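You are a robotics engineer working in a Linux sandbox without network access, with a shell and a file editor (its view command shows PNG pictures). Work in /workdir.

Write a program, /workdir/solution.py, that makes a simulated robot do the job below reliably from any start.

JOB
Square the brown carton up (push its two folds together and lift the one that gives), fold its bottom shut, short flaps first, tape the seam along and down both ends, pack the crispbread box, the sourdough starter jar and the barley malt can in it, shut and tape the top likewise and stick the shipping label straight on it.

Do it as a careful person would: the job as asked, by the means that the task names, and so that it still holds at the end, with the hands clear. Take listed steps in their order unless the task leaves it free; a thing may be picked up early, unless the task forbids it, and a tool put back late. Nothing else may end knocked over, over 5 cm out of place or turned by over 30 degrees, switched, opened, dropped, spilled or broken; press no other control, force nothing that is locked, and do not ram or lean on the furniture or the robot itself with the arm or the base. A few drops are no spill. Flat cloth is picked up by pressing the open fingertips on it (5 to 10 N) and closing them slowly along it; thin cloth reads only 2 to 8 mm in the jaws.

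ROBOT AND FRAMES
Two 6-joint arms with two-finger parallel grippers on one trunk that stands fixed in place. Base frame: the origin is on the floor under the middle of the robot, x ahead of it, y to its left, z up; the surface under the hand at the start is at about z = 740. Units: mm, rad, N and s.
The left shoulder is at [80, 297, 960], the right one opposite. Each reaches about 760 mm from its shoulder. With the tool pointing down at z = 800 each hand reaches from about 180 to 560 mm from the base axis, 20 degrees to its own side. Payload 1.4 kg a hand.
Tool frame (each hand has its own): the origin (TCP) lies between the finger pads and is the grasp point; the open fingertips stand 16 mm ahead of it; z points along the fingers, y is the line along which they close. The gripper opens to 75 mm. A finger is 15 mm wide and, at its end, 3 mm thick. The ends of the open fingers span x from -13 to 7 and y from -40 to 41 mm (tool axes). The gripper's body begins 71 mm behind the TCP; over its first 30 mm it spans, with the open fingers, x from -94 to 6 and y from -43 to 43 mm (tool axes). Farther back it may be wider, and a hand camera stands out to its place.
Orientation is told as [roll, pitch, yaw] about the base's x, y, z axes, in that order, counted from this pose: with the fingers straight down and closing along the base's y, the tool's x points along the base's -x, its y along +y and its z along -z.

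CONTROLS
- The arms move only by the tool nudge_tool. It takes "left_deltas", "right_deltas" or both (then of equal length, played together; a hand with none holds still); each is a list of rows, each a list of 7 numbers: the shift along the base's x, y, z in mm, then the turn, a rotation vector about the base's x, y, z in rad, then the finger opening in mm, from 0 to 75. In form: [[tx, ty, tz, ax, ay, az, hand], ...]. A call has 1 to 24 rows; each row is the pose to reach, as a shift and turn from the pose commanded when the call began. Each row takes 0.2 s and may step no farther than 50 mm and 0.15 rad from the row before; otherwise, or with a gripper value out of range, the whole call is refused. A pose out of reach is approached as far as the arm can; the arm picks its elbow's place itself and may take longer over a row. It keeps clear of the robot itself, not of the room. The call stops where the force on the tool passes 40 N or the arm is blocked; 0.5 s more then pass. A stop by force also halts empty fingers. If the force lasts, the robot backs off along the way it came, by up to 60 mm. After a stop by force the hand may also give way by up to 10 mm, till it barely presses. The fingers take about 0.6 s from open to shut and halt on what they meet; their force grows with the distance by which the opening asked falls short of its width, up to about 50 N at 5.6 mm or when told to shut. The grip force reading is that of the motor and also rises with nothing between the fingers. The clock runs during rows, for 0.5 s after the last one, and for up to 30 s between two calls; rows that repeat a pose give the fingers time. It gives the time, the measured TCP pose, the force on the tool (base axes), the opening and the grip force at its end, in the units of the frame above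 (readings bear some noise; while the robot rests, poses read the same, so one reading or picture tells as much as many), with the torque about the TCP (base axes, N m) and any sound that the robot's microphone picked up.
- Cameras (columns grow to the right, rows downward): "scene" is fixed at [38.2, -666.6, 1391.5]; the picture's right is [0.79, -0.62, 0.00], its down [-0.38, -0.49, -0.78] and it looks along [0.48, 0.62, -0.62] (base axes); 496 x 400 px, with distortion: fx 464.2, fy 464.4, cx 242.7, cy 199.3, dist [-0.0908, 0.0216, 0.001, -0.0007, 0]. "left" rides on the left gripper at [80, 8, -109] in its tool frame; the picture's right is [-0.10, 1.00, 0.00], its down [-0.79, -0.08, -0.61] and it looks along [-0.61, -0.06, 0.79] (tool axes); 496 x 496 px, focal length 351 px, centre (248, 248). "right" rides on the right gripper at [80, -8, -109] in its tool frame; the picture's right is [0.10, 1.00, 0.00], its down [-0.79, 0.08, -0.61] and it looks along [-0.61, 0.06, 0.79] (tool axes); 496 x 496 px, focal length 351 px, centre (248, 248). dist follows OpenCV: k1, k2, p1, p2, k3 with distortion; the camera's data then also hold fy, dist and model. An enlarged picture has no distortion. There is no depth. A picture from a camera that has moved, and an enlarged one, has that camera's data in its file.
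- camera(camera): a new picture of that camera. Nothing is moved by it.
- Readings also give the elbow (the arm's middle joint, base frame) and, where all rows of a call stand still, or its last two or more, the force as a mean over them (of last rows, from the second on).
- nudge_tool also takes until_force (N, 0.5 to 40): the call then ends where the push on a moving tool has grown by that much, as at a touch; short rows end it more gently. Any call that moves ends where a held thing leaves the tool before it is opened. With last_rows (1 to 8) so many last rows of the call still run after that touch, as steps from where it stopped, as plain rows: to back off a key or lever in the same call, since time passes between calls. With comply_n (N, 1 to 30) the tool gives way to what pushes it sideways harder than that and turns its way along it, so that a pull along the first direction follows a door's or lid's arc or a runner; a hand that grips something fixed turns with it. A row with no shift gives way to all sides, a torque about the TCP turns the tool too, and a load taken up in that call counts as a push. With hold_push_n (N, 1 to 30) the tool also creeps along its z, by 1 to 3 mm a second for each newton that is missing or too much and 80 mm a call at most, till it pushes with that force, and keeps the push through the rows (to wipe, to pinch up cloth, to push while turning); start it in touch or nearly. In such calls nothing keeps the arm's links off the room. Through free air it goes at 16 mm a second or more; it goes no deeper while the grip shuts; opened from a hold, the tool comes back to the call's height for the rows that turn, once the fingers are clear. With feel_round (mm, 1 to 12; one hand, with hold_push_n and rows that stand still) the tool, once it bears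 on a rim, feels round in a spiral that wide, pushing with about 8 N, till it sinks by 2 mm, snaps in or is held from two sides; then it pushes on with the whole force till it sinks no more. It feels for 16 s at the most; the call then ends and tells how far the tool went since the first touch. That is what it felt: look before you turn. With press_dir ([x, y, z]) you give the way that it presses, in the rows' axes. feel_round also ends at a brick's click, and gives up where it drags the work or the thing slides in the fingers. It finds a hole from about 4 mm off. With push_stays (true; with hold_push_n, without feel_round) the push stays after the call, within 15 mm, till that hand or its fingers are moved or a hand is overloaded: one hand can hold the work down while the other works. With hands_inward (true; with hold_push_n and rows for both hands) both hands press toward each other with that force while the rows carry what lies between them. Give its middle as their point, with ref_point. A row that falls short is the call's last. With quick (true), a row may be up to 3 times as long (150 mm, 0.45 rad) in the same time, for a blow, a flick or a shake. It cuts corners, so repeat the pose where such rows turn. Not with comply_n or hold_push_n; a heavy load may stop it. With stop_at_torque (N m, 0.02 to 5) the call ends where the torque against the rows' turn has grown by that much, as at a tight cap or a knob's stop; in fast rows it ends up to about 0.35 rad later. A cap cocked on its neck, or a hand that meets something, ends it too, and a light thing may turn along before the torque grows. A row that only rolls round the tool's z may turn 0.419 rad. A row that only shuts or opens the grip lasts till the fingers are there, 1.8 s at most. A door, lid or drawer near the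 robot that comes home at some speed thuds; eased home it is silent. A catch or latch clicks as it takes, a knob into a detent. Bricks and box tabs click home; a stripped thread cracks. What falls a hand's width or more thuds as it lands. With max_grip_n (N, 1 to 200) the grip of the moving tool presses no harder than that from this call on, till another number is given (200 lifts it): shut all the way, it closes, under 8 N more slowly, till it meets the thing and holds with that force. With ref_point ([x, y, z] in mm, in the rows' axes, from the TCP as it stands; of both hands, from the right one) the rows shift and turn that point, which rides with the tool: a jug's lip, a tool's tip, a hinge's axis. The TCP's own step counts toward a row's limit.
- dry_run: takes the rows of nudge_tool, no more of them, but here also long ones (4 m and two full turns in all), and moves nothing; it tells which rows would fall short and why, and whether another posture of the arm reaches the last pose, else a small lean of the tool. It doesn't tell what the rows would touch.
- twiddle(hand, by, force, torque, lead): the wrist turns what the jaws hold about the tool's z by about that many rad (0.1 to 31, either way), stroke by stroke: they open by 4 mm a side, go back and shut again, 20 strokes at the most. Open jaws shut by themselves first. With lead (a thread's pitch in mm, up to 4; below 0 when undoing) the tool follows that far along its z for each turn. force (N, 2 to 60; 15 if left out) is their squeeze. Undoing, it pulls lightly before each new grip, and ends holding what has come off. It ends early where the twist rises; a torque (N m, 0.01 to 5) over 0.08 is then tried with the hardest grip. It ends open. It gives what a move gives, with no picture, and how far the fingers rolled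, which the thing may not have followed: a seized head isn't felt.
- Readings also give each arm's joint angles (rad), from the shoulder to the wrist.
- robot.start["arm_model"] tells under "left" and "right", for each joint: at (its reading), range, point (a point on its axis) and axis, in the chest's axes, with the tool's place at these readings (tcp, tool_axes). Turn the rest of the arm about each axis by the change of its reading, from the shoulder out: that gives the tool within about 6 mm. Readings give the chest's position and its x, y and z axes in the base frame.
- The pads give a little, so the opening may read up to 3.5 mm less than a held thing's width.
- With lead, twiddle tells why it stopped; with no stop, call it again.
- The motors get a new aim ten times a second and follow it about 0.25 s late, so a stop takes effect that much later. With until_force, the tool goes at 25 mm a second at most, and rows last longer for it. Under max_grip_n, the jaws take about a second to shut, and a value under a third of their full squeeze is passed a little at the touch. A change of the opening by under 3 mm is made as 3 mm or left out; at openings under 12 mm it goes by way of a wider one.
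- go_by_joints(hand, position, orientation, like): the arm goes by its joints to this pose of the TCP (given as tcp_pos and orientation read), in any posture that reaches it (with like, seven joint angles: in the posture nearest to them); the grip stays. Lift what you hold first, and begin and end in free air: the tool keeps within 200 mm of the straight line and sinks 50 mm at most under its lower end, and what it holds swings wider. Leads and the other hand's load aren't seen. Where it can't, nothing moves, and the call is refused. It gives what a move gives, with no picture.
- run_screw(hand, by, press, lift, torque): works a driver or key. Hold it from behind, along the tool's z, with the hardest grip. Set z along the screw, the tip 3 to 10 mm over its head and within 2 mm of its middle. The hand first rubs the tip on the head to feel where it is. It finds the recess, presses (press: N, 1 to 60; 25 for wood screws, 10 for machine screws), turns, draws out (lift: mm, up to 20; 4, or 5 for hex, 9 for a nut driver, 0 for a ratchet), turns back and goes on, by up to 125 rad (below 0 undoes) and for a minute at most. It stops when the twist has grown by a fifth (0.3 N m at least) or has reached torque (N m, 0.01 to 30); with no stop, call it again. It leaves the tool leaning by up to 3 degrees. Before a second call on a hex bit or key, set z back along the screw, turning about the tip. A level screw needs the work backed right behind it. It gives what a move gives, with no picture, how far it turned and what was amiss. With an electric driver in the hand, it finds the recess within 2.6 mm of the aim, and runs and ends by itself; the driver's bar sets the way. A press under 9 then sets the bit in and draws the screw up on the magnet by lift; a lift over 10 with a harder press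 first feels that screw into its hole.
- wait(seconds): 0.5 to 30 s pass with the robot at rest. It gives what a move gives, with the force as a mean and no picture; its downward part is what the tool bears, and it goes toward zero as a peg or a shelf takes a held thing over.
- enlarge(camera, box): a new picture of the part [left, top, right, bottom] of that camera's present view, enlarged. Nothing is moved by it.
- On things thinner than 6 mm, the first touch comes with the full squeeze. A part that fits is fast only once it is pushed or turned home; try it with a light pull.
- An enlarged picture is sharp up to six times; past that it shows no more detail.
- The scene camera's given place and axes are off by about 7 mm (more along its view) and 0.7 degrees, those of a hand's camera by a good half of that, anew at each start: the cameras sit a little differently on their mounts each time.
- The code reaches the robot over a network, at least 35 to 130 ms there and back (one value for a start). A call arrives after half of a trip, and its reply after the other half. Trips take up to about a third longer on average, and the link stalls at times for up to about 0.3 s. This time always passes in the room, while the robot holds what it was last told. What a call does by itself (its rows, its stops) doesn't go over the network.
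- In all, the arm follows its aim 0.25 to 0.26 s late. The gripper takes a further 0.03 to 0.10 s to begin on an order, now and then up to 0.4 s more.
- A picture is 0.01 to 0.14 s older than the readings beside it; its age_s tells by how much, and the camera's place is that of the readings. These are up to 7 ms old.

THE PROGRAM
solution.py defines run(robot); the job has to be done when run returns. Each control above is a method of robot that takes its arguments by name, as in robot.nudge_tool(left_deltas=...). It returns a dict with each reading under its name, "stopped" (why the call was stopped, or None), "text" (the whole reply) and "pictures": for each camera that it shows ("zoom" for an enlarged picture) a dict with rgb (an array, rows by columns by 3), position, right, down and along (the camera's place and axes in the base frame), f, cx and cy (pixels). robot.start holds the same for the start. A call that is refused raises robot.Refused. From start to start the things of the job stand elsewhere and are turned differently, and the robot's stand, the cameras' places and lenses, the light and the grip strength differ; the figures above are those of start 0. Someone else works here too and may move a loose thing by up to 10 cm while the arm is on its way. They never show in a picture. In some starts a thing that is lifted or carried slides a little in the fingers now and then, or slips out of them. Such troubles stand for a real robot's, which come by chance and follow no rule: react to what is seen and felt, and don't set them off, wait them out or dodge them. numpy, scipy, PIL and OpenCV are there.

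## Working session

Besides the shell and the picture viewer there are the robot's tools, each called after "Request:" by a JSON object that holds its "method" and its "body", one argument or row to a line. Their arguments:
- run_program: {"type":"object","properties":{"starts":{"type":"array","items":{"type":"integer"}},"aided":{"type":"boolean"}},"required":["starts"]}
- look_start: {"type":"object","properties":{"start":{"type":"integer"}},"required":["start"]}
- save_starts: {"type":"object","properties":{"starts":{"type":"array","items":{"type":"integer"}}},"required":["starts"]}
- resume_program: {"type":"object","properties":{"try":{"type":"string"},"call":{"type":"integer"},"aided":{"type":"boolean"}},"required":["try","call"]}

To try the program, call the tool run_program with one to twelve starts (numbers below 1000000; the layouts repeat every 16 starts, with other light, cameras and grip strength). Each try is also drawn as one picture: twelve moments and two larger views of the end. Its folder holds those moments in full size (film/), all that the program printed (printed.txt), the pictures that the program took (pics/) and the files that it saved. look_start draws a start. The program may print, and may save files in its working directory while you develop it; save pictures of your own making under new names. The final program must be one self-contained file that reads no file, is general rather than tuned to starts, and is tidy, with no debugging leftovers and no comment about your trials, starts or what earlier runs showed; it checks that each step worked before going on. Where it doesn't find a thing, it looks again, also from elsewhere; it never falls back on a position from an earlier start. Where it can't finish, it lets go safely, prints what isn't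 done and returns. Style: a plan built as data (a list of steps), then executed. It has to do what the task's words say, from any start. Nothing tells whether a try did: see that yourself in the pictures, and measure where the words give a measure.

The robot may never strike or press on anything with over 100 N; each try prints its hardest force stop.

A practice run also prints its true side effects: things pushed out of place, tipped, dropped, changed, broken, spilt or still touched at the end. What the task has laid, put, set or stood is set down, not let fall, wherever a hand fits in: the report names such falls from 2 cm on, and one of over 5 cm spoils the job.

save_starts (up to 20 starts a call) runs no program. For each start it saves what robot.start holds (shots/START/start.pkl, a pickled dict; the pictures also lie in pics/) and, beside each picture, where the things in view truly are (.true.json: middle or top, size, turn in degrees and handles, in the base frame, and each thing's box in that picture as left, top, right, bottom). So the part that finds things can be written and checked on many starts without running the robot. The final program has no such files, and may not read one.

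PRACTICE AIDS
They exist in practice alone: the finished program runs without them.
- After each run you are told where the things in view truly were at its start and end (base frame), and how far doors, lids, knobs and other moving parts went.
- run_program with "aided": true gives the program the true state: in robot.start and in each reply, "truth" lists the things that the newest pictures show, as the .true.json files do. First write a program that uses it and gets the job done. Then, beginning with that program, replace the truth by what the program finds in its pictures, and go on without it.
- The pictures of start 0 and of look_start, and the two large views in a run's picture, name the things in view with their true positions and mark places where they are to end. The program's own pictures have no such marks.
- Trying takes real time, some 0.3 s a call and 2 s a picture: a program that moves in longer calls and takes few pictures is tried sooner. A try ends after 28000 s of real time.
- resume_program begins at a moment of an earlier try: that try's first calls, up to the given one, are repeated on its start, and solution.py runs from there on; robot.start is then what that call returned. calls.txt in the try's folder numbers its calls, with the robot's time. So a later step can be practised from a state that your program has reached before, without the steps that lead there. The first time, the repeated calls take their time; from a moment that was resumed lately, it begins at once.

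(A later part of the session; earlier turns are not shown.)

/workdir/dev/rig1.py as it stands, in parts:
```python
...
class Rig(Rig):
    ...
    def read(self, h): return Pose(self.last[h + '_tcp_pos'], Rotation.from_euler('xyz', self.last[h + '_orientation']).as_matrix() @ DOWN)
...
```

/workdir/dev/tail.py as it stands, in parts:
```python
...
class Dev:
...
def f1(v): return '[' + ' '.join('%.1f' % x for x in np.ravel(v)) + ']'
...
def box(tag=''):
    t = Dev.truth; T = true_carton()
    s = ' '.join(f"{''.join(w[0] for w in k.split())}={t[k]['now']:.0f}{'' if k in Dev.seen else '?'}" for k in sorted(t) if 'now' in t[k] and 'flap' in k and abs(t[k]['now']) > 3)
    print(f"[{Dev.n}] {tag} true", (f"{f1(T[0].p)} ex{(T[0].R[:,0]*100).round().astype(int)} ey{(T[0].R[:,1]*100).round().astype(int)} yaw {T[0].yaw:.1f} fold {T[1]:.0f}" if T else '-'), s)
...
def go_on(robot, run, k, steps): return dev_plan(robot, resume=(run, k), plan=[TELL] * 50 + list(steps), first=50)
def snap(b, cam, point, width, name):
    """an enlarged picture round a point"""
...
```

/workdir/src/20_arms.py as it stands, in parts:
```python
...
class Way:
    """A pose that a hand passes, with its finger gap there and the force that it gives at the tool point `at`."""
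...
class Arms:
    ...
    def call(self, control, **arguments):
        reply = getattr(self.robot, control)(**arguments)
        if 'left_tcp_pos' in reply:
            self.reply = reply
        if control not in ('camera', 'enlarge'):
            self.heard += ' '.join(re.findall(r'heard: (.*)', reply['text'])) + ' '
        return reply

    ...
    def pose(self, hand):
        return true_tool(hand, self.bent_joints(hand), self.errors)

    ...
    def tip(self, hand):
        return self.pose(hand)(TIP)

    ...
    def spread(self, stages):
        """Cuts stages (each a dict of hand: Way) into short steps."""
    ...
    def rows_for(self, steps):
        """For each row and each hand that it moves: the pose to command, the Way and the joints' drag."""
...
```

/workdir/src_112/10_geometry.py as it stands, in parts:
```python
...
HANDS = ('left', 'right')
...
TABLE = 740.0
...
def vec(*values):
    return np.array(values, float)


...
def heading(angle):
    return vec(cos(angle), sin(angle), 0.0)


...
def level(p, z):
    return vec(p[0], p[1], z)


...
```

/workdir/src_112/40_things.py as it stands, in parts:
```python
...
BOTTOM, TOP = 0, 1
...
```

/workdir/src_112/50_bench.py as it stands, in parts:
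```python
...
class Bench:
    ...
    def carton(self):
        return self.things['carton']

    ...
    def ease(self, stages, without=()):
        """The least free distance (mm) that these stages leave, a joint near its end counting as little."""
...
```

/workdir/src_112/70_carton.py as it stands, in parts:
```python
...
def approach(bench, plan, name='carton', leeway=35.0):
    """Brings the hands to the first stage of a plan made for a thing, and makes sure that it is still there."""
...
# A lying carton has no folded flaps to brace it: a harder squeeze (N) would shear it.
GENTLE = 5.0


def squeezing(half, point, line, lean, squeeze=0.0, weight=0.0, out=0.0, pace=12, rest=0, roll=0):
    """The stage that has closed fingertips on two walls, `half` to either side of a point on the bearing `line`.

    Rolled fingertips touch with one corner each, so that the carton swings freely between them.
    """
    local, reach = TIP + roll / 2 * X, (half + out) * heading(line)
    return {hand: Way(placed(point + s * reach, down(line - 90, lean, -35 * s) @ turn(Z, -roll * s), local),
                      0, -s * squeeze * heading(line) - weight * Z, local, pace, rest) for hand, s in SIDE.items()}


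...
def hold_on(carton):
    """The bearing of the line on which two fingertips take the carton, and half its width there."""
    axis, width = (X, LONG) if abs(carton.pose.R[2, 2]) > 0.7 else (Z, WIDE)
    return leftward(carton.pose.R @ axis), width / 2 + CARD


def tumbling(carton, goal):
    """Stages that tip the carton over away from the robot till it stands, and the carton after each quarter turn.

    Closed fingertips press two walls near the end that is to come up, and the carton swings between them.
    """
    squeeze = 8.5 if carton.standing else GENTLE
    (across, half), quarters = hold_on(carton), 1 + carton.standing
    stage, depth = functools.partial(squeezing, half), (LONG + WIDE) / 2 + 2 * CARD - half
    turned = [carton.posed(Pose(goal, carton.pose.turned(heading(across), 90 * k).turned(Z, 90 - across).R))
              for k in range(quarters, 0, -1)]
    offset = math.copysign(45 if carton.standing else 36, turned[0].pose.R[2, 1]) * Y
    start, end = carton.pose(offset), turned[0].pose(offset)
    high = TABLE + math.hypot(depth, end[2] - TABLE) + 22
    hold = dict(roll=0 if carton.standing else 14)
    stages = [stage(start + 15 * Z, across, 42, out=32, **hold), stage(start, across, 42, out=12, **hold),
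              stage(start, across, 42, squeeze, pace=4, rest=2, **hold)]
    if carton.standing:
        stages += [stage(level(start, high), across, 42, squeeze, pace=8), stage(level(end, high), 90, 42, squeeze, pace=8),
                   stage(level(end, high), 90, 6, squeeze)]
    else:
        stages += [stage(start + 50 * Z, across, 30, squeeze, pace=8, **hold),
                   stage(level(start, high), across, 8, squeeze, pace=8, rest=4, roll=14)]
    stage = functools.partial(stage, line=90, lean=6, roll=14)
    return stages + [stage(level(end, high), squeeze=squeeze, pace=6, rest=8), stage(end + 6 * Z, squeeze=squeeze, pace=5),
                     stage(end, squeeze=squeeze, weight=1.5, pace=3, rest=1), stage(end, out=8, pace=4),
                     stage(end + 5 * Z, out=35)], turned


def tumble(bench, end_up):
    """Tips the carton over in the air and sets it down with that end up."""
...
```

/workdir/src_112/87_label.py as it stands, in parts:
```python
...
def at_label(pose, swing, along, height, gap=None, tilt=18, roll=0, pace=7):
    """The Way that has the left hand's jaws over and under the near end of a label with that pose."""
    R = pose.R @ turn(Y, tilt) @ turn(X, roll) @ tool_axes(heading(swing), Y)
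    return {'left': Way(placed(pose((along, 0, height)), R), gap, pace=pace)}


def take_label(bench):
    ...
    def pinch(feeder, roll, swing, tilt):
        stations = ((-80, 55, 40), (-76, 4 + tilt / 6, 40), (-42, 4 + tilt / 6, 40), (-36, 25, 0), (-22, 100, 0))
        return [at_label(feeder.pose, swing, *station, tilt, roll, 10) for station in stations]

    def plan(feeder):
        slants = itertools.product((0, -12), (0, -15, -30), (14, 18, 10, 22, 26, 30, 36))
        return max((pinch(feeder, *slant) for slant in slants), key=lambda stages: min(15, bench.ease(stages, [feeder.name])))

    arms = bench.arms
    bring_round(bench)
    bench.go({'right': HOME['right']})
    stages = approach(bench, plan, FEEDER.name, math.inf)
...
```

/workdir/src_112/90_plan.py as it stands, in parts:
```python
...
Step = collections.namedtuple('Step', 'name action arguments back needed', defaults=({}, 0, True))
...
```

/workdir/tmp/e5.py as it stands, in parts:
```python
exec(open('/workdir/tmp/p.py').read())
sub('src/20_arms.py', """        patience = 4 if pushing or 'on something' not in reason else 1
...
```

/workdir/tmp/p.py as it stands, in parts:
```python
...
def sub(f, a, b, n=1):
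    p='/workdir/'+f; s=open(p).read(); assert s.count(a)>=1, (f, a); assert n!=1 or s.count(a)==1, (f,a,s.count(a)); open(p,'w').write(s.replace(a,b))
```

```bash
cd /workdir; for s in 112 115 116 117 118 119 124 125; do echo == $s; sed -n '/== step 4/,/== step 5/p' runs/112_start$s/log.txt | grep -E '^\[[0-9]+\] (l |see)|TROUBLE' | tail -6| cut -c1-170; done
```

```text
== 112
[108] l [433.8 180.7 933.1] Fy 4.4 r [437.0 -47.0 937.4] Fy -5.9 | on [-112.6 -46.2 9.4] [115.1 -42.1 11.7] fold 88 ex[   1 -100    4] ey[-29  -4 -96]
[109] l [459.1 113.4 938.2] Fy 6.0 r [462.2 -114.6 941.0] Fy -4.4 | on [-112.0 -41.8 9.0] [116.0 -37.6 12.0] fold 88 ex[   0 -100    3] ey[   3   -3 -100]
[110] l [462.3 152.6 906.1] Fy -0.9 r [463.4 -150.1 906.6] Fy 1.3 | on [-151.5 -40.1 9.8] [151.1 -40.6 17.0] fold 87 ex[  -2 -100    0] ey[   0    0 -100]
[111] l [388.4 70.1 1029.6] Fy 3.6 r [385.6 -107.9 1023.7] Fy -0.6 | on [-67.6 -163.6 -62.4] [110.5 -157.7 -61.6] fold 87 ex[  -2 -100    0] ey[   0    0 -100]
[112] l [380.5 54.0 1026.5] Fy 4.7 r [389.2 -101.5 1010.2] Fy -1.5 | on [-51.3 -160.5 -70.0] [104.1 -144.2 -58.1] fold 87 ex[  -2 -100    0] ey[   0    0 -100]
[115] see carton [450.4 0.4 865.7] yaw -91.0 fold 87 flaps [[0, 0, 0, 0], [0, 0, 0, 0]] | err [0.9 -0.9 -0.3] 0.2deg fold 87  m=0.88 moved 5
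== 115
[88] l [430.4 139.7 935.0] Fy 3.8 r [427.7 -88.3 936.3] Fy -4.7 | on [-115.0 -45.8 9.9] [112.9 -41.7 12.5] fold 88 ex[  -2 -100    3] ey[-29  -2 -96]
[89] l [460.8 114.2 925.2] Fy 5.8 r [461.8 -112.6 927.1] Fy -4.7 | on [-114.7 -39.2 9.9] [112.0 -36.6 12.9] fold 88 ex[  -1 -100    2] ey[   7   -2 -100]
[90] l [462.5 151.4 908.1] Fy -0.2 r [461.0 -151.4 906.3] Fy 0.7 | on [-152.2 -42.1 11.5] [150.7 -40.3 13.1] fold 86 ex[  -1 -100    0] ey[   0    0 -100]
[91] l [392.2 70.2 1032.0] Fy 3.3 r [387.7 -106.3 1022.9] Fy -0.7 | on [-70.3 -166.0 -58.0] [106.2 -156.9 -60.6] fold 86 ex[  -1 -100    0] ey[   0    0 -100]
[92] l [383.3 55.3 1029.0] Fy 2.6 r [391.1 -100.1 1010.0] Fy -0.5 | on [-55.3 -163.0 -66.7] [100.0 -144.0 -57.3] fold 86 ex[  -1 -100    0] ey[   0    0 -100]
[95] see carton [449.0 1.2 865.7] yaw -90.8 fold 86 flaps [[0, 0, 0, 0], [0, 0, 0, 0]] | err [-0.4 1.9 -0.3] 0.2deg fold 86  m=0.85 moved 6
== 116
[102] l [426.0 150.8 934.9] Fy 3.6 r [428.0 -78.3 935.6] Fy -4.8 | on [-113.4 -45.7 9.5] [115.7 -42.5 9.9] fold 88 ex[   1 -100    2] ey[-34  -2 -94]
[103] l [461.0 114.3 929.4] Fy 5.5 r [461.4 -114.3 931.9] Fy -5.2 | on [-112.7 -40.4 10.1] [115.9 -38.3 10.4] fold 88 ex[   0 -100    2] ey[   1   -2 -100]
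[104] l [462.2 152.0 906.6] Fy -1.9 r [460.8 -151.4 906.2] Fy 1.1 | on [-150.4 -40.6 11.8] [152.9 -40.2 10.4] fold 86 ex[   0 -100    0] ey[   0    0 -100]
[105] l [391.5 70.2 1032.4] Fy 3.7 r [385.5 -105.4 1023.3] Fy -2.1 | on [-68.7 -166.4 -58.9] [106.9 -157.3 -64.9] fold 86 ex[   0 -100    0] ey[   0    0 -100]
[106] l [381.9 54.6 1029.7] Fy 3.2 r [390.1 -99.6 1010.6] Fy -1.0 | on [-53.0 -163.7 -68.5] [101.1 -144.6 -60.3] fold 86 ex[   0 -100    0] ey[   0    0 -100]
[109] see carton [451.3 2.0 865.7] yaw -90.4 fold 86 flaps [[0, 0, 0, 0], [0, 0, 0, 0]] | err [0.9 0.4 -0.3] 0.4deg fold 86  m=0.87 moved 4
== 117
[106] l [408.5 200.8 935.4] Fy 2.5 r [426.5 -27.5 936.3] Fy -4.9 | on [-115.1 -46.2 5.0] [113.8 -43.4 11.0] fold 87 ex[   6 -100    2] ey[-31  -4 -95]
[107] l [460.5 113.7 939.5] Fy 5.4 r [463.1 -114.3 941.6] Fy -3.9 | on [-115.6 -42.2 6.5] [112.3 -39.8 11.4] fold 87 ex[  -1 -100    2] ey[  -1   -2 -100]
[108] l [464.4 152.4 908.8] Fy -0.5 r [464.3 -150.6 908.9] Fy 1.2 | on [-154.4 -42.8 10.9] [148.5 -42.9 16.9] fold 87 ex[  -2 -100    0] ey[   0    0 -100]
[109] l [390.1 70.3 1033.5] Fy 3.0 r [386.2 -106.5 1022.5] Fy -0.7 | on [-70.9 -167.5 -61.7] [106.0 -156.5 -62.1] fold 87 ex[  -2 -100    0] ey[   0    0 -100]
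[110] l [382.8 54.4 1029.5] Fy 1.7 r [391.4 -100.2 1006.8] Fy -1.4 | on [-54.9 -163.5 -68.7] [99.6 -140.8 -57.0] fold 87 ex[  -2 -100    0] ey[   0    0 -100]
[113] see carton [450.5 0.3 865.7] yaw -91.3 fold 87 flaps [[0, 0, 0, 0], [0, 0, 0, 0]] | err [0.1 2.1 -0.3] 0.1deg fold 87  m=0.88 moved 4
== 118
[109] l [435.2 99.7 934.7] Fy 4.9 r [430.9 -128.9 937.6] Fy -3.2 | on [-115.9 -45.4 7.4] [112.7 -44.2 10.4] fold 88 ex[  -3 -100    2] ey[-36  -1 -93]
[110] l [474.6 113.8 925.7] Fy 4.4 r [467.4 -112.4 924.8] Fy -6.1 | on [-115.2 -40.5 8.7] [111.1 -39.4 10.5] fold 88 ex[  -4 -100    0] ey[  -2    0 -100]
[111] l [471.1 149.9 906.8] Fy -1.6 r [473.4 -153.7 909.6] Fy 0.5 | on [-151.1 -40.8 7.7] [152.3 -43.6 16.0] fold 87 ex[  -2 -100    0] ey[   0    0 -100]
[112] l [393.7 51.1 1027.1] Fy 3.9 r [400.4 -98.0 1008.1] Fy -0.8 | on [-50.8 -161.1 -67.7] [98.1 -142.1 -58.1] fold 87 ex[  -2 -100    0] ey[   0    0 -100]
[113] l [393.6 52.9 1027.6] Fy 4.0 r [400.3 -99.5 1008.9] Fy -1.6 | on [-52.7 -161.6 -67.9] [99.6 -142.9 -58.2] fold 87 ex[  -2 -100    0] ey[   0    0 -100]
[116] see carton [461.8 1.2 865.7] yaw -91.3 fold 87 flaps [[0, 0, 0, 0], [0, 0, 0, 0]] | err [1.4 2.3 -0.3] 0.1deg fold 87  m=0.92 moved 3
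== 119
[107] l [426.7 103.5 935.7] Fy 3.9 r [414.1 -124.9 934.2] Fy -4.3 | on [-115.1 -48.2 9.7] [113.6 -46.7 9.2] fold 87 ex[  -5 -100    0] ey[-37   2 -93]
[108] l [461.3 114.1 930.4] Fy 4.0 r [460.8 -112.3 931.2] Fy -5.5 | on [-112.6 -44.4 11.5] [113.9 -40.7 8.6] fold 86 ex[   1 -100    2] ey[   1   -2 -100]
[109] l [461.6 148.5 908.8] Fy 0.2 r [461.1 -153.7 906.4] Fy 0.6 | on [-146.9 -42.8 10.0] [155.4 -40.4 9.5] fold 85 ex[   0 -100    0] ey[   0    0 -100]
[110] l [390.3 68.2 1031.9] Fy 3.2 r [386.6 -107.0 1023.1] Fy -1.2 | on [-66.5 -165.9 -61.2] [108.6 -157.1 -64.9] fold 85 ex[   0 -100    0] ey[   0    0 -100]
[111] l [381.6 54.1 1028.8] Fy 2.8 r [390.9 -100.4 1009.4] Fy -1.0 | on [-52.4 -162.8 -69.9] [102.0 -143.4 -60.6] fold 85 ex[   0 -100    0] ey[   0    0 -100]
[114] see carton [451.1 2.9 865.7] yaw -90.1 fold 85 flaps [[0, 0, 0, 0], [0, 0, 0, 0]] | err [-0.4 1.3 -0.3] 0.1deg fold 85  m=0.91 moved 5
== 124
[134] l [431.5 138.1 935.6] Fy 4.3 r [434.8 -87.6 935.5] Fy -4.6 | on [-113.6 -44.3 11.0] [112.0 -43.1 10.0] fold 88 ex[   2 -100    0] ey[-32  -1 -95]
[135] l [462.4 111.8 922.6] Fy 5.3 r [462.0 -112.9 922.3] Fy -3.6 | on [-113.1 -38.6 11.2] [111.5 -38.3 10.8] fold 87 ex[   0 -100    0] ey[   3    0 -100]
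[136] l [461.6 154.2 907.5] Fy -1.4 r [463.5 -151.5 907.5] Fy 0.9 | on [-155.0 -41.5 12.2] [150.7 -41.5 14.1] fold 87 ex[   0 -100    0] ey[   0    0 -100]
[137] l [390.2 70.4 1031.7] Fy 4.1 r [386.4 -105.0 1023.6] Fy -0.1 | on [-71.2 -165.7 -59.2] [104.2 -157.6 -62.9] fold 87 ex[   0 -100    0] ey[   0    0 -100]
[138] l [382.0 54.3 1028.2] Fy 3.7 r [390.9 -99.3 1010.4] Fy 0.0 | on [-55.1 -162.2 -67.4] [98.5 -144.4 -58.4] fold 87 ex[   0 -100    0] ey[   0    0 -100]
[141] see carton [449.8 0.1 865.7] yaw -89.9 fold 87 flaps [[0, 0, 0, 0], [0, 0, 0, 0]] | err [0.5 0.9 -0.3] 0.1deg fold 87  m=0.87 moved 5
== 125
[140] l [423.3 154.1 935.7] Fy 2.8 r [421.3 -74.0 934.9] Fy -4.4 | on [-114.7 -47.8 6.4] [113.3 -44.0 12.7] fold 87 ex[  -3 -100    2] ey[-35  -1 -94]
[141] l [461.9 113.3 935.6] Fy 4.8 r [462.6 -113.0 938.6] Fy -4.0 | on [-113.6 -41.3 7.8] [112.7 -39.8 13.0] fold 87 ex[  -2 -100    2] ey[  -1   -2 -100]
[142] l [460.7 150.4 907.0] Fy -1.1 r [460.2 -150.8 905.9] Fy 0.0 | on [-150.8 -41.0 4.7] [150.3 -39.9 13.3] fold 87 ex[  -3 -100    0] ey[   0    0 -100]
[143] l [392.2 70.2 1032.5] Fy 2.7 r [387.0 -107.1 1023.6] Fy -0.3 | on [-68.6 -166.5 -61.3] [108.8 -157.6 -61.2] fold 87 ex[  -3 -100    0] ey[   0    0 -100]
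[144] l [383.8 53.6 1029.1] Fy 3.6 r [389.6 -100.5 1009.6] Fy -0.6 | on [-51.7 -163.1 -69.2] [102.2 -143.6 -58.8] fold 87 ex[  -3 -100    0] ey[   0    0 -100]
[147] see carton [450.3 0.6 865.7] yaw -91.8 fold 87 flaps [[0, 0, 0, 0], [0, 0, 0, 0]] | err [-1.2 0.8 -0.3] 0.1deg fold 87  m=0.87 moved 5
```

```bash
cd /workdir; cat tmp/p.py; python3 - <<'E'
exec(open('/workdir/tmp/p.py').read())
sub('src/87_label.py', """        stations = ((-80, 55, 40), (-76, 4 + tilt / 6, 40), (-42, 4 + tilt / 6, 40), (-36, 25, 0), (-22, 100, 0))
        return [at_label(feeder.pose, swing, *station, tilt, roll, 10) for station in stations]

    def plan(feeder):
        slants = itertools.product((0, -12), (0, -15, -30), (14, 18, 10, 22, 26, 30, 36))
        return max((pinch(feeder, *slant) for slant in slants), key=lambda stages: min(15, bench.ease(stages, [feeder.name])))
""", """        stations = ((-80, 55, 40), (-76, 4 + tilt / 6, 40), (-42, 4 + tilt / 6, 40), (-36, 25, 0), (-22, 100, 0))
        lower_finger_back = (tilt - 14) / 3
        return [at_label(feeder.pose, swing, along + lower_finger_back, *rest, tilt, roll, 10) for along, *rest in stations]

    def plan(feeder):
        def merit(slant):
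            return min(15, bench.ease(pinch(feeder, *slant), [feeder.name])) - 0.2 * abs(slant[2] - 15)

        return pinch(feeder, *max(itertools.product((0, -12), (0, -15, -30), (14, 18, 10, 22, 26, 30, 36)), key=merit))
""")
E
cat > dev/exp.py <<'E'
TRIES = 1
def probe(bench):
    goal = level(vec(max(455.0, bench.edge + (110 if hold_on(bench.carton)[1] > 100 else 135)), 0), TABLE)
    stages = approach(bench, lambda carton: tumbling(carton, goal)[0])
    Dev.trace = True; a = bench.arms
    steps = a.spread(stages[1:5])
    print(len(steps), [len(a.spread(stages[1:k])) for k in (2, 3, 4, 5)])
    rows = a.rows_for(steps)
    for n, row in rows: print(n, *[f'{h[0]} {f1(row[h][0].p - row[h][1].pose.p)} drag {f1(row[h][2])}' for h in HANDS])
    k = len(a.spread(stages[1:4]))
    for part in (steps[:k], steps[k:]):
        a.run(*[{h: Way(w.pose, w.gap, w.force, w.at, pace=100) for h, w in s.items()} for s in part])
        a.call('camera', camera='scene'); box()
def run(robot):
    go_on(robot, '112_start114', 4, [Step('probe', probe)])
E
dev/build
```

```text
import re
def sub(f, a, b, n=1):
    p='/workdir/'+f; s=open(p).read(); assert s.count(a)>=1, (f, a); assert n!=1 or s.count(a)==1, (f,a,s.count(a)); open(p,'w').write(s.replace(a,b))
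2774 lines
```

Request:
{"method": "resume_program", "body": {
  "try": "112_start114",
  "call": 99,
  "aided": true
}}

```text
start 114: the program ran to its end; ended at 199 s after 9 calls; force stops 0; side effects: pk carton left is still touched; pk carton left bottom is still touched; pk carton right bottom is still touched; picture: runs/114_start114/film.png
truly, at the start (base frame, mm): crispbread box middle [320.0, 155.0, 773.0], turned -69.0 degrees; brown carton inside top [438.0, 64.0, 818.0], turned -100.0 degrees; sourdough starter jar middle [389.0, -239.0, 776.0], turned 128.0 degrees; barley malt can middle [314.0, -437.0, 775.0], turned -77.0 degrees; shipping label middle [560.0, 319.0, 815.0], turned -61.0 degrees; brown carton left bottom flap middle [404.0, 105.0, 748.0], turned to 0.0 degrees (shut 90.0, open 0.0); brown carton front bottom flap middle [395.0, 71.0, 742.0], turned to 0.0 degrees (shut 90.0, open 0.0); brown carton back bottom flap middle [370.0, -77.0, 751.0], turned to 0.0 degrees (shut 90.0, open 0.0); brown carton left wall middle [488.0, 91.0, 748.0], turned to 2.0 degrees (shut 90.0, open 0.0); brown carton back wall middle [457.0, -92.0, 751.0], turned to 178.0 degrees (shut 90.0, open 0.0); brown carton left top flap middle [572.0, 77.0, 748.0], turned to 0.0 degrees (shut 90.0, open 0.0); brown carton front top flap middle [570.0, 41.0, 742.0], turned to 0.0 degrees (shut 90.0, open 0.0); brown carton back top flap middle [545.0, -106.0, 751.0], turned to 0.0 degrees (shut 90.0, open 0.0); label feeder middle [582.0, 332.0, 777.0], turned -61.0 degrees
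truly, at the end (base frame, mm): brown carton middle [378.0, 42.0, 853.0], turned -77.0 degrees; crispbread box middle [321.0, 344.0, 773.0], turned 9.0 degrees; brown carton inside top [413.0, 57.0, 934.0], turned -77.0 degrees; sourdough starter jar middle [291.0, -335.0, 776.0], turned 128.0 degrees; barley malt can middle [314.0, -437.0, 775.0], turned -77.0 degrees; shipping label middle [560.0, 319.0, 815.0], turned -61.0 degrees; brown carton right bottom flap middle [416.0, -88.0, 975.0], turned to 0.0 degrees (shut 90.0, open 0.0); brown carton left bottom flap middle [367.0, 129.0, 956.0], turned to 0.0 degrees (shut 90.0, open 0.0); brown carton right wall middle [465.0, -83.0, 906.0], turned to 63.4 degrees (shut 90.0, open 0.0); brown carton left wall middle [416.0, 134.0, 886.0], turned to 63.4 degrees (shut 90.0, open 0.0); brown carton back bottom flap middle [451.0, 4.0, 1011.0], turned to 0.0 degrees (shut 90.0, open 0.0); brown carton back wall middle [502.0, 9.0, 938.0], turned to 116.6 degrees (shut 90.0, open 0.0); brown carton front bottom flap middle [327.0, 36.0, 926.0], turned to 0.0 degrees (shut 90.0, open 0.0); brown carton left top flap middle [464.0, 138.0, 817.0], turned to 1.2 degrees (shut 90.0, open 0.0); brown carton right top flap middle [513.0, -78.0, 836.0], turned to -0.0 degrees (shut 90.0, open 0.0); brown carton back top flap middle [553.0, 14.0, 866.0], turned to 0.0 degrees (shut 90.0, open 0.0)
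truly, parts that move: brown carton left bottom flap turns from 90 (shut) to 0 (open) degrees: 0 at the start, 0 to 0 on the way, 0 at the end; brown carton front bottom flap turns from 90 (shut) to 0 (open) degrees: 0 at the start, 0 to 0 on the way, 0 at the end; brown carton back bottom flap turns from 90 (shut) to 0 (open) degrees: 0 at the start, 0 to 0 on the way, 0 at the end; brown carton left wall turns from 90 (shut) to 0 (open) degrees: 2 at the start, 2 to 87.8 on the way, 63.4 at the end; brown carton back wall turns from 90 (shut) to 0 (open) degrees: 178 at the start, 92.2 to 178 on the way, 116.6 at the end; brown carton left top flap turns from 90 (shut) to 0 (open) degrees: 0 at the start, 0 to 1.2 on the way, 1.2 at the end; brown carton front top flap turns from 90 (shut) to 0 (open) degrees: 0 at the start, 0 to 0 on the way, 0 at the end; brown carton back top flap turns from 90 (shut) to 0 (open) degrees: 0 at the start, 0 to 0 on the way, 0 at the end
```

```bash
cd /workdir; cut -c1-220 runs/114_*/log.txt
```

```text
== step 50 after call 99 clock 184.5 real 0 probe
[100]  l tip=[402.9 100.7 982.0] e=[-1.9 -0.4 -0.1] eR=[0.2 0.1 -0.5] F=[2.8 -1.9 0.9] gap=0.0
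[100]  r tip=[399.0 -76.7 964.5] e=[1.2 -1.5 0.7] eR=[-0.3 -0.3 -0.1] F=[5.2 1.3 2.0] gap=0.0
[104] see carton [462.4 17.3 818.4] yaw -89.6 fold 88 flaps [[0, 0, 0, 0], [0, 0, 0, 0]] | err [-0.6 0.4 0.1] 0.4deg fold 88  m=0.90 moved 0
29 [3, 8, 15, 29]
0 l [-1.9 -0.3 -11.7] drag [1.0 1.0 1.0 -1.0 1.0 1.0] r [-2.0 0.1 -15.0] drag [1.0 1.0 1.0 -1.0 1.0 1.0]
1 l [-2.1 -0.3 -11.6] drag [1.0 1.0 1.0 -1.0 1.0 1.0] r [-2.2 -0.1 -15.0] drag [1.0 1.0 1.0 -1.0 1.0 1.0]
2 l [-2.4 -0.2 -11.6] drag [1.0 1.0 1.0 -1.0 1.0 1.0] r [-2.4 -0.3 -15.0] drag [1.0 1.0 1.0 -1.0 1.0 1.0]
3 l [-0.1 -7.2 -5.6] drag [1.0 1.0 0.4 -1.0 1.0 1.0] r [6.7 9.2 -3.4] drag [1.0 1.0 -0.6 -1.0 1.0 1.0]
4 l [2.9 -14.5 1.3] drag [1.0 1.0 -0.4 -1.0 1.0 1.0] r [7.4 16.6 2.5] drag [1.0 1.0 -1.0 -1.0 1.0 1.0]
5 l [4.8 -21.8 7.9] drag [1.0 1.0 -1.0 -1.0 1.0 1.0] r [5.3 23.3 6.5] drag [1.0 1.0 -1.0 -1.0 1.0 1.0]
6 l [4.8 -21.8 7.9] drag [1.0 1.0 -1.0 -1.0 1.0 1.0] r [5.3 23.3 6.5] drag [1.0 1.0 -1.0 -1.0 1.0 1.0]
7 l [4.8 -21.8 7.9] drag [1.0 1.0 -1.0 -1.0 1.0 1.0] r [5.3 23.3 6.5] drag [1.0 1.0 -1.0 -1.0 1.0 1.0]
8 l [-0.1 -22.1 23.5] drag [-0.2 -1.0 -1.0 1.0 -1.0 1.0] r [1.8 21.3 23.2] drag [-0.7 -1.0 -1.0 1.0 -1.0 1.0]
9 l [1.1 -19.3 23.9] drag [-1.0 -1.0 -1.0 1.0 -1.0 1.0] r [2.1 20.2 23.6] drag [-1.0 -1.0 -1.0 1.0 -1.0 1.0]
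10 l [1.0 -19.2 24.4] drag [-1.0 -1.0 -1.0 1.0 -1.0 1.0] r [1.9 20.0 24.1] drag [-1.0 -1.0 -1.0 1.0 -1.0 1.0]
11 l [0.8 -19.1 24.8] drag [-1.0 -1.0 -1.0 1.0 -1.0 1.0] r [1.7 19.8 24.5] drag [-1.0 -1.0 -1.0 1.0 -1.0 1.0]
12 l [0.6 -19.0 25.1] drag [-1.0 -1.0 -1.0 1.0 -1.0 1.0] r [1.4 19.7 24.9] drag [-1.0 -1.0 -1.0 1.0 -1.0 1.0]
13 l [0.4 -18.9 25.5] drag [-1.0 -1.0 -1.0 1.0 -1.0 1.0] r [1.2 19.5 25.3] drag [-1.0 -1.0 -1.0 1.0 -1.0 1.0]
14 l [0.3 -18.8 25.9] drag [-1.0 -1.0 -1.0 1.0 -1.0 1.0] r [1.0 19.3 25.7] drag [-1.0 -1.0 -1.0 1.0 -1.0 1.0]
15 l [-2.6 -18.2 7.7] drag [-1.0 1.0 -1.0 1.0 -1.0 1.0] r [-2.0 18.3 5.9] drag [-1.0 1.0 -1.0 1.0 -1.0 1.0]
16 l [-2.4 -18.1 7.9] drag [-1.0 1.0 -1.0 1.0 -1.0 1.0] r [-1.9 18.2 6.2] drag [-1.0 1.0 -1.0 1.0 -1.0 1.0]
17 l [-2.2 -18.1 8.1] drag [-1.0 1.0 -1.0 1.0 -1.0 1.0] r [-1.7 18.1 6.5] drag [-1.0 1.0 -1.0 1.0 -1.0 1.0]
18 l [-2.0 -18.1 8.2] drag [-1.0 1.0 -1.0 1.0 -1.0 1.0] r [-1.5 18.1 6.7] drag [-1.0 1.0 -1.0 1.0 -1.0 1.0]
19 l [-1.8 -18.1 8.3] drag [-1.0 1.0 -1.0 1.0 -1.0 1.0] r [-1.4 18.0 6.9] drag [-1.0 1.0 -1.0 1.0 -1.0 1.0]
20 l [-1.5 -18.0 8.4] drag [-1.0 1.0 -1.0 1.0 -1.0 1.0] r [-1.2 17.9 7.0] drag [-1.0 1.0 -1.0 1.0 -1.0 1.0]
21 l [-1.3 -17.9 8.5] drag [-1.0 1.0 -1.0 1.0 -1.0 0.9] r [-1.0 17.8 7.2] drag [-1.0 1.0 -1.0 1.0 -1.0 1.0]
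22 l [-1.1 -17.8 8.4] drag [-1.0 1.0 -1.0 1.0 -1.0 0.7] r [-0.8 17.8 7.3] drag [-1.0 1.0 -1.0 1.0 -1.0 1.0]
23 l [-0.9 -17.6 8.3] drag [-1.0 1.0 -1.0 1.0 -1.0 0.4] r [-0.6 17.6 7.3] drag [-1.0 1.0 -1.0 1.0 -1.0 0.8]
24 l [-0.7 -17.3 8.1] drag [-1.0 1.0 -1.0 1.0 -1.0 -0.0] r [-0.5 17.3 7.2] drag [-1.0 1.0 -1.0 1.0 -1.0 0.4]
25 l [-0.7 -17.3 8.1] drag [-1.0 1.0 -1.0 1.0 -1.0 -0.0] r [-0.5 17.3 7.2] drag [-1.0 1.0 -1.0 1.0 -1.0 0.4]
26 l [-0.7 -17.3 8.1] drag [-1.0 1.0 -1.0 1.0 -1.0 -0.0] r [-0.5 17.3 7.2] drag [-1.0 1.0 -1.0 1.0 -1.0 0.4]
27 l [-0.7 -17.3 8.1] drag [-1.0 1.0 -1.0 1.0 -1.0 -0.0] r [-0.5 17.3 7.2] drag [-1.0 1.0 -1.0 1.0 -1.0 0.4]
28 l [-0.7 -17.3 8.1] drag [-1.0 1.0 -1.0 1.0 -1.0 -0.0] r [-0.5 17.3 7.2] drag [-1.0 1.0 -1.0 1.0 -1.0 0.4]
[105] l [435.6 131.5 872.5] Fy 3.5 r [434.6 -95.5 872.3] Fy -3.3 | on [-113.4 -39.1 5.9] [113.5 -37.7 6.1] fold 87 ex[  -1 -100    0] ey[ 95  -1 -32]
[105]  l tip=[436.2 132.2 871.2] e=[4.0 0.2 0.0] eR=[0.1 -1.0 0.3] F=[-0.2 3.5 -4.0] gap=0.0
[105]  r tip=[435.0 -96.0 870.9] e=[1.3 1.8 -0.3] eR=[0.1 -1.0 0.3] F=[-1.1 -3.3 -4.1] gap=0.0
[106]  true [468.3 17.9 854.2] ex[  -1 -100    0] ey[ 95  -1 -31] yaw -90.7 fold 87 
[107] l [432.1 123.0 946.6] Fy 2.6 r [434.0 -88.5 947.2] Fy -2.0 | on [-92.2 -40.0 45.9] [113.2 -52.1 -2.9] fold 63 ex[ 23 -97   9] ey[ 57   6 -82]
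[107]  l tip=[432.2 122.9 947.2] e=[-0.2 -8.4 5.1] eR=[-2.7 -0.1 -0.6] F=[-6.6 2.6 -2.8] gap=0.0
[107]  r tip=[434.1 -88.4 947.9] e=[0.1 8.8 5.7] eR=[2.6 -0.1 0.8] F=[-6.5 -2.0 -1.7] gap=0.0
[108]  true [440.0 25.1 896.1] ex[ 23 -97   9] ey[ 57   6 -82] yaw -76.6 fold 63 
== step 51 after call 108 clock 198.7 real 21 END
```

```bash
cd /workdir; python3 - <<'E'
exec(open('/workdir/tmp/p.py').read())
sub('src/70_carton.py', """GENTLE = 5.0


def squeezing(half, point, line, lean, squeeze=0.0, weight=0.0, out=0.0, pace=12, rest=0, roll=0):""", """GENTLE = 5.0
# Its folds give most easily the way they came, so one fingertip presses this much (mm) below mid-height and one above.
SKEW = 5.0


def squeezing(half, point, line, lean, squeeze=0.0, weight=0.0, out=0.0, pace=12, rest=0, roll=0, skew=0.0):""")
sub('src/70_carton.py', "(half + out) * heading(line)\n", "(half + out) * heading(line) + skew * Z\n")
sub('src/70_carton.py', "    hold = dict(roll=0 if carton.standing else 14)\n", "    hold = {} if carton.standing else dict(roll=14, skew=math.copysign(SKEW, carton.pose.R[1, 0]))\n")
E
cat > dev/exp.py <<'E'
TRIES = 1
def probe(bench):
    Dev.trace = True
    tumble(bench, BOTTOM)
def run(robot):
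    go_on(robot, '112_start114' if robot.start['clock'] > 170 else '112_start113', 4, [Step('probe', probe)])
E
dev/build
```

```text
2767 lines
```

Request:
{"method": "resume_program", "body": {
  "try": "112_start114",
  "call": 99,
  "aided": true
}}

```text
start 114: the program ran to its end; ended at 213 s after 13 calls; force stops 0; side effects: none; picture: runs/115_start114/film.png
truly, at the start (base frame, mm): crispbread box middle [320.0, 155.0, 773.0], turned -69.0 degrees; brown carton inside top [438.0, 64.0, 818.0], turned -100.0 degrees; sourdough starter jar middle [389.0, -239.0, 776.0], turned 128.0 degrees; barley malt can middle [314.0, -437.0, 775.0], turned -77.0 degrees; shipping label middle [560.0, 319.0, 815.0], turned -61.0 degrees; brown carton left bottom flap middle [404.0, 105.0, 748.0], turned to 0.0 degrees (shut 90.0, open 0.0); brown carton front bottom flap middle [395.0, 71.0, 742.0], turned to 0.0 degrees (shut 90.0, open 0.0); brown carton back bottom flap middle [370.0, -77.0, 751.0], turned to 0.0 degrees (shut 90.0, open 0.0); brown carton left wall middle [488.0, 91.0, 748.0], turned to 2.0 degrees (shut 90.0, open 0.0); brown carton back wall middle [457.0, -92.0, 751.0], turned to 178.0 degrees (shut 90.0, open 0.0); brown carton left top flap middle [572.0, 77.0, 748.0], turned to 0.0 degrees (shut 90.0, open 0.0); brown carton front top flap middle [570.0, 41.0, 742.0], turned to 0.0 degrees (shut 90.0, open 0.0); brown carton back top flap middle [545.0, -106.0, 751.0], turned to 0.0 degrees (shut 90.0, open 0.0); label feeder middle [582.0, 332.0, 777.0], turned -61.0 degrees
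truly, at the end (base frame, mm): brown carton middle [372.0, 3.0, 866.0], turned -90.0 degrees; crispbread box middle [321.0, 344.0, 773.0], turned 9.0 degrees; brown carton inside top [449.0, 3.0, 911.0], turned -90.0 degrees; sourdough starter jar middle [291.0, -335.0, 776.0], turned 128.0 degrees; barley malt can middle [314.0, -437.0, 775.0], turned -77.0 degrees; shipping label middle [560.0, 319.0, 815.0], turned -61.0 degrees; brown carton right bottom flap middle [448.0, -113.0, 951.0], turned to -0.0 degrees (shut 90.0, open 0.0); brown carton front bottom flap middle [373.0, 3.0, 955.0], turned to 0.0 degrees (shut 90.0, open 0.0); brown carton left bottom flap middle [450.0, 111.0, 951.0], turned to 0.0 degrees (shut 90.0, open 0.0); brown carton right wall middle [448.0, -113.0, 866.0], turned to 87.3 degrees (shut 90.0, open 0.0); brown carton back bottom flap middle [526.0, -5.0, 955.0], turned to 0.0 degrees (shut 90.0, open 0.0); brown carton left wall middle [450.0, 111.0, 866.0], turned to 87.3 degrees (shut 90.0, open 0.0); brown carton back wall middle [526.0, -5.0, 866.0], turned to 92.7 degrees (shut 90.0, open 0.0); brown carton right top flap middle [448.0, -113.0, 782.0], turned to -0.0 degrees (shut 90.0, open 0.0); brown carton front top flap middle [373.0, 3.0, 778.0], turned to 0.8 degrees (shut 90.0, open 0.0); brown carton left top flap middle [450.0, 110.0, 782.0], turned to 1.2 degrees (shut 90.0, open 0.0)
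truly, parts that move: brown carton left bottom flap turns from 90 (shut) to 0 (open) degrees: 0 at the start, 0 to 0 on the way, 0 at the end; brown carton front bottom flap turns from 90 (shut) to 0 (open) degrees: 0 at the start, 0 to 0 on the way, 0 at the end; brown carton back bottom flap turns from 90 (shut) to 0 (open) degrees: 0 at the start, 0 to 0 on the way, 0 at the end; brown carton left wall turns from 90 (shut) to 0 (open) degrees: 2 at the start, 2 to 87.9 on the way, 87.3 at the end; brown carton back wall turns from 90 (shut) to 0 (open) degrees: 178 at the start, 92.1 to 178 on the way, 92.7 at the end; brown carton left top flap turns from 90 (shut) to 0 (open) degrees: 0 at the start, 0 to 1.2 on the way, 1.2 at the end; brown carton front top flap turns from 90 (shut) to 0 (open) degrees: 0 at the start, 0 to 0.8 on the way, 0.8 at the end; brown carton back top flap turns from 90 (shut) to 0 (open) degrees: 0 at the start, 0 to 0.1 on the way, 0.1 at the end
```

Request:
{"method": "resume_program", "body": {
  "try": "112_start113",
  "call": 82,
  "aided": true
}}

```text
start 113: the program ran to its end; ended at 194 s after 14 calls; force stops 0; side effects: none; picture: runs/116_start113/film.png
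truly, at the start (base frame, mm): brown carton middle [461.0, 143.0, 742.0], turned -115.0 degrees; crispbread box middle [357.0, 365.0, 773.0], turned -40.0 degrees; brown carton inside top [420.0, 162.0, 818.0], turned -115.0 degrees; sourdough starter jar middle [366.0, -210.0, 776.0], turned 36.0 degrees; barley malt can middle [324.0, -418.0, 775.0], turned -119.0 degrees; shipping label middle [572.0, 384.0, 815.0], turned -74.0 degrees; brown carton right bottom flap middle [306.0, 11.0, 744.0], turned to -0.0 degrees (shut 90.0, open 0.0); brown carton back bottom flap middle [317.0, 44.0, 751.0], turned to 0.0 degrees (shut 90.0, open 0.0); brown carton left bottom flap middle [398.0, 211.0, 748.0], turned to 0.0 degrees (shut 90.0, open 0.0); brown carton right wall middle [383.0, -25.0, 744.0], turned to 2.0 degrees (shut 90.0, open 0.0); brown carton back wall middle [398.0, 7.0, 751.0], turned to 178.0 degrees (shut 90.0, open 0.0); brown carton front bottom flap middle [380.0, 180.0, 742.0], turned to 0.0 degrees (shut 90.0, open 0.0); brown carton left wall middle [475.0, 175.0, 748.0], turned to 2.0 degrees (shut 90.0, open 0.0); brown carton back top flap middle [479.0, -30.0, 751.0], turned to 0.0 degrees (shut 90.0, open 0.0); label feeder middle [597.0, 391.0, 777.0], turned -74.0 degrees; brown carton left top flap middle [552.0, 140.0, 748.0], turned to 0.0 degrees (shut 90.0, open 0.0)
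truly, at the end (base frame, mm): brown carton middle [494.0, 71.0, 742.0], turned -83.0 degrees; crispbread box middle [357.0, 365.0, 773.0], turned -40.0 degrees; sourdough starter jar middle [423.0, -421.0, 776.0], turned 35.0 degrees; barley malt can middle [324.0, -418.0, 775.0], turned -119.0 degrees; shipping label middle [572.0, 384.0, 815.0], turned -74.0 degrees; brown carton back bottom flap middle [412.0, 11.0, 887.0], turned to 0.0 degrees (shut 90.0, open 0.0); brown carton back wall middle [500.0, 21.0, 887.0], turned to 109.7 degrees (shut 90.0, open 0.0); brown carton right bottom flap middle [426.0, -74.0, 814.0], turned to 1.4 degrees (shut 90.0, open 0.0); brown carton left bottom flap middle [400.0, 147.0, 815.0], turned to 0.0 degrees (shut 90.0, open 0.0); brown carton right wall middle [510.0, -65.0, 814.0], turned to 70.3 degrees (shut 90.0, open 0.0); brown carton back top flap middle [588.0, 32.0, 887.0], turned to 0.0 degrees (shut 90.0, open 0.0); brown carton left wall middle [484.0, 157.0, 815.0], turned to 70.3 degrees (shut 90.0, open 0.0); brown carton right top flap middle [595.0, -55.0, 814.0], turned to -0.0 degrees (shut 90.0, open 0.0); brown carton front bottom flap middle [406.0, 61.0, 742.0], turned to 0.3 degrees (shut 90.0, open 0.0); brown carton left top flap middle [569.0, 167.0, 815.0], turned to 0.8 degrees (shut 90.0, open 0.0); brown carton front top flap middle [582.0, 82.0, 742.0], turned to 1.1 degrees (shut 90.0, open 0.0)
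truly, parts that move: brown carton right bottom flap turns from 90 (shut) to 0 (open) degrees: -0 at the start, -0 to 1.4 on the way, 1.4 at the end; brown carton back bottom flap turns from 90 (shut) to 0 (open) degrees: 0 at the start, 0 to 0 on the way, 0 at the end; brown carton left bottom flap turns from 90 (shut) to 0 (open) degrees: 0 at the start, 0 to 0 on the way, 0 at the end; brown carton right wall turns from 90 (shut) to 0 (open) degrees: 2 at the start, 2 to 135 on the way, 70.3 at the end; brown carton back wall turns from 90 (shut) to 0 (open) degrees: 178 at the start, 45 to 178 on the way, 109.7 at the end; brown carton front bottom flap turns from 90 (shut) to 0 (open) degrees: 0 at the start, 0 to 0.3 on the way, 0.3 at the end; brown carton left wall turns from 90 (shut) to 0 (open) degrees: 2 at the start, 2 to 135 on the way, 70.3 at the end; brown carton back top flap turns from 90 (shut) to 0 (open) degrees: 0 at the start, 0 to 0 on the way, 0 at the end
```

```bash
cd /workdir; for r in 115 116; do grep -E '^\[[0-9]+\] (l |see)|TROUBLE' runs/${r}_*/log.txt | cut -c1-180; done
```

```text
[100] l [402.9 100.7 982.0] Fy -1.9 r [399.0 -76.8 964.5] Fy 1.3 | on [-83.8 -60.1 163.7] [93.7 -64.0 146.2] fold 88 ex[   0 -100    0] ey[100   0   0]
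[101] l [429.1 165.7 829.4] Fy -0.2 r [431.0 -130.3 839.6] Fy 0.9 | on [-148.9 -33.9 11.1] [147.2 -32.0 21.3] fold 88 ex[   0 -100    0] ey[100   0   0]
[104] see carton [462.4 17.3 818.4] yaw -89.6 fold 88 flaps [[0, 0, 0, 0], [0, 0, 0, 0]] | err [-0.6 0.4 0.1] 0.4deg fold 88  m=0.90 moved 0
[105] l [433.8 130.9 934.4] Fy 3.7 r [433.8 -96.1 935.2] Fy -4.1 | on [-112.5 -47.8 10.2] [114.4 -46.3 10.5] fold 88 ex[   0 -100    1] ey[-19  -1 -98]
[106] l [460.1 112.1 915.5] Fy 6.7 r [459.8 -114.5 916.2] Fy -6.0 | on [-112.3 -43.7 10.1] [114.3 -42.1 12.0] fold 88 ex[  -1 -100    1] ey[   6   -1 -100]
[107] l [463.9 152.5 910.7] Fy -0.5 r [462.2 -150.4 907.0] Fy -0.6 | on [-153.4 -44.7 13.0] [149.5 -41.0 14.3] fold 87 ex[  -1 -100    0] ey[   0    0 -100]
[108] l [389.6 68.7 1030.9] Fy 3.3 r [386.4 -108.0 1022.5] Fy -1.7 | on [-68.8 -164.9 -60.4] [107.9 -156.5 -61.9] fold 87 ex[  -1 -100    0] ey[   0    0 -100]
[109] l [382.4 52.4 1029.2] Fy 2.6 r [391.5 -101.7 1009.2] Fy -0.4 | on [-52.4 -163.2 -67.5] [101.6 -143.2 -56.9] fold 87 ex[  -1 -100    0] ey[   0    0 -100]
[112] see carton [448.7 0.0 865.7] yaw -90.2 fold 87 flaps [[0, 0, 0, 0], [0, 0, 0, 0]] | err [-0.6 0.7 -0.3] 0.4deg fold 87  m=0.82 moved 6
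[83] l [367.7 154.3 982.0] Fy -0.9 r [380.9 -25.1 966.1] Fy 3.0 | on [-49.6 -61.0 163.4] [128.2 -33.5 147.5] fold 85 ex[  -8 -100    0] ey[100  -8   0]
[84] l [401.8 247.3 829.5] Fy -0.3 r [379.9 -46.0 840.0] Fy -1.2 | on [-145.0 -34.4 10.9] [149.1 -32.9 21.4] fold 85 ex[  -8 -100    0] ey[100  -8   0]
[87] see carton [424.0 98.8 818.2] yaw -94.1 fold 85 flaps [[0, 0, 0, 0], [0, 0, 0, 0]] | err [-0.6 -1.2 -0.4] 0.5deg fold 85  m=0.97 moved 0
[88] l [399.4 198.1 940.1] Fy 0.0 r [389.6 -0.0 944.0] Fy -2.1 | on [-63.1 -50.9 63.3] [127.7 -39.7 10.3] fold 55 ex[ -1 -96  29] ey[ 94 -11 -33]
[89] l [450.8 114.0 949.3] Fy 2.1 r [447.8 -87.1 944.9] Fy -0.9 | on [-63.5 -49.6 64.4] [132.4 -60.2 20.2] fold 54 ex[ 14 -98  15] ey[ 87   5 -49]
[90] l [460.4 129.4 908.8] Fy -0.8 r [459.6 -128.1 907.5] Fy 1.4 | on [-87.0 -26.2 94.1] [168.5 -58.0 92.9] fold 70 ex[ 12 -99   0] ey[99 12  0]
[91] l [461.9 146.0 909.7] Fy -0.8 r [462.0 -148.1 911.2] Fy 1.1 | on [-103.4 -22.8 95.0] [188.6 -58.0 96.6] fold 70 ex[ 12 -99   0] ey[99 12  0]
[92] l [389.0 70.3 1030.0] Fy 3.8 r [385.8 -106.9 1023.7] Fy -0.8 | on [-37.0 -104.3 215.4] [138.5 -128.7 209.0] fold 70 ex[ 12 -99   0] ey[99 12  0]
[93] l [382.7 53.9 1029.1] Fy 3.7 r [391.6 -101.2 1011.7] Fy -0.8 | on [-21.5 -112.5 214.4] [133.5 -122.3 197.0] fold 70 ex[ 12 -99   0] ey[99 12  0]
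[96] see carton [496.7 46.0 814.1] yaw -83.2 fold 70 flaps [[0, 0, 0, 0], [0, 0, 0, 0]] | err [-0.3 -0.1 -0.6] 0.1deg fold 70  m=0.88 moved 81
TROUBLE 50 Trouble('the carton has not gone over') tumble:1842 < probe:2765
```

```bash
cd /workdir; cat > dev/exp.py <<'E'
TRIES = 1
def probe(bench):
    goal = level(vec(max(455.0, bench.edge + (110 if hold_on(bench.carton)[1] > 100 else 135)), 0), TABLE)
    stages = approach(bench, lambda carton: tumbling(carton, goal)[0])
    Dev.trace = True; a = bench.arms
    steps = a.spread(stages[1:5])
    print(len(steps), [len(a.spread(stages[1:k])) for k in (2, 3, 4, 5)])
    rows = a.rows_for(steps)
    for n, row in rows: print(n, *[f'{h[0]} {f1(row[h][0].p - row[h][1].pose.p)} drag {f1(row[h][2])}' for h in HANDS])
    cuts = [0, 8, 15, 19, 22, 24, 29]
    for i, j in zip(cuts, cuts[1:]):
        a.run(*[{h: Way(w.pose, w.gap, w.force, w.at, pace=100) for h, w in s.items()} for s in steps[i:j]])
        snap(bench, 'scene', a.tip('left') / 2 + a.tip('right') / 2, 420, 's'); snap(bench, 'left', None, 0, 'l'); box()
def run(robot):
    go_on(robot, '112_start113', 4, [Step('probe', probe)])
E
dev/build; grep -n "def down" -A8 src/10_geometry.py; grep -n "def hand_balls" -A16 src/10_geometry.py
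```

```text
2776 lines
212:def down(yaw=0.0, lean=0.0, side=0.0):
213-    """Tool axes: the fingers swing from straight down by `lean` toward the heading `yaw` and by `side` to its left."""
214-    return turn(Z, yaw) @ turn(Y, -lean) @ turn(X, side) @ DOWN
215-
216-
217-def tool_axes(along, back):
218-    """Tool axes with z along the fingers and x (the camera's side) as near to `back` as can be."""
219-    z = unit(along)
220-    x = unit(back - z * np.dot(back, z))
229:def hand_balls(hand, gap):
230-    """Balls (x, y, z, radius in tool axes) that cover the fingers, the gripper and its camera."""
231-    s = SIDE[hand]
232-    finger = ((-3, 12, 5, 0), (-8, -5, 10, -1), (-12, -25, 15, -2), (-6, -56, 14, 7), (-42, -52, 18, 2), (-68, -62, 12, 9))
233-    balls = [(x, k * (gap / 2 + out), z, r) for k in (1, -1) for x, z, r, out in finger]
234-    balls += [(x, y, -87, 19) for x in (-77, -44, -11) for y in (-26, 0, 26)]
235-    balls += [(-44, 0, z, 33) for z in (-120, -145, -166)]
236-    return np.array(balls + [(85, 8 * s, -120, 19), (55, 6 * s, -130, 9), (25, 3 * s, -138, 9)], float)
237-
238-
239-def arm_balls(hand, q, on_tool):
240-    """Middles and radii of balls that cover the arm and what rides on its tool."""
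241-    places, axes, tcp, tool = arm_chain(hand, q)
242-    middles = [tcp[..., None, :] + on_tool[:, :3] @ np.swapaxes(tool, -1, -2)]
243-    radii = [on_tool[:, 3]]
244-    for first, shares, radius in ((1, np.linspace(0.3, 1, 5), 48), (2, np.linspace(0.14, 1, 7), 42), (3, vec(0.5), 40)):
245-        start, end = places[..., first, None, :], places[..., first + 1, None, :]
```

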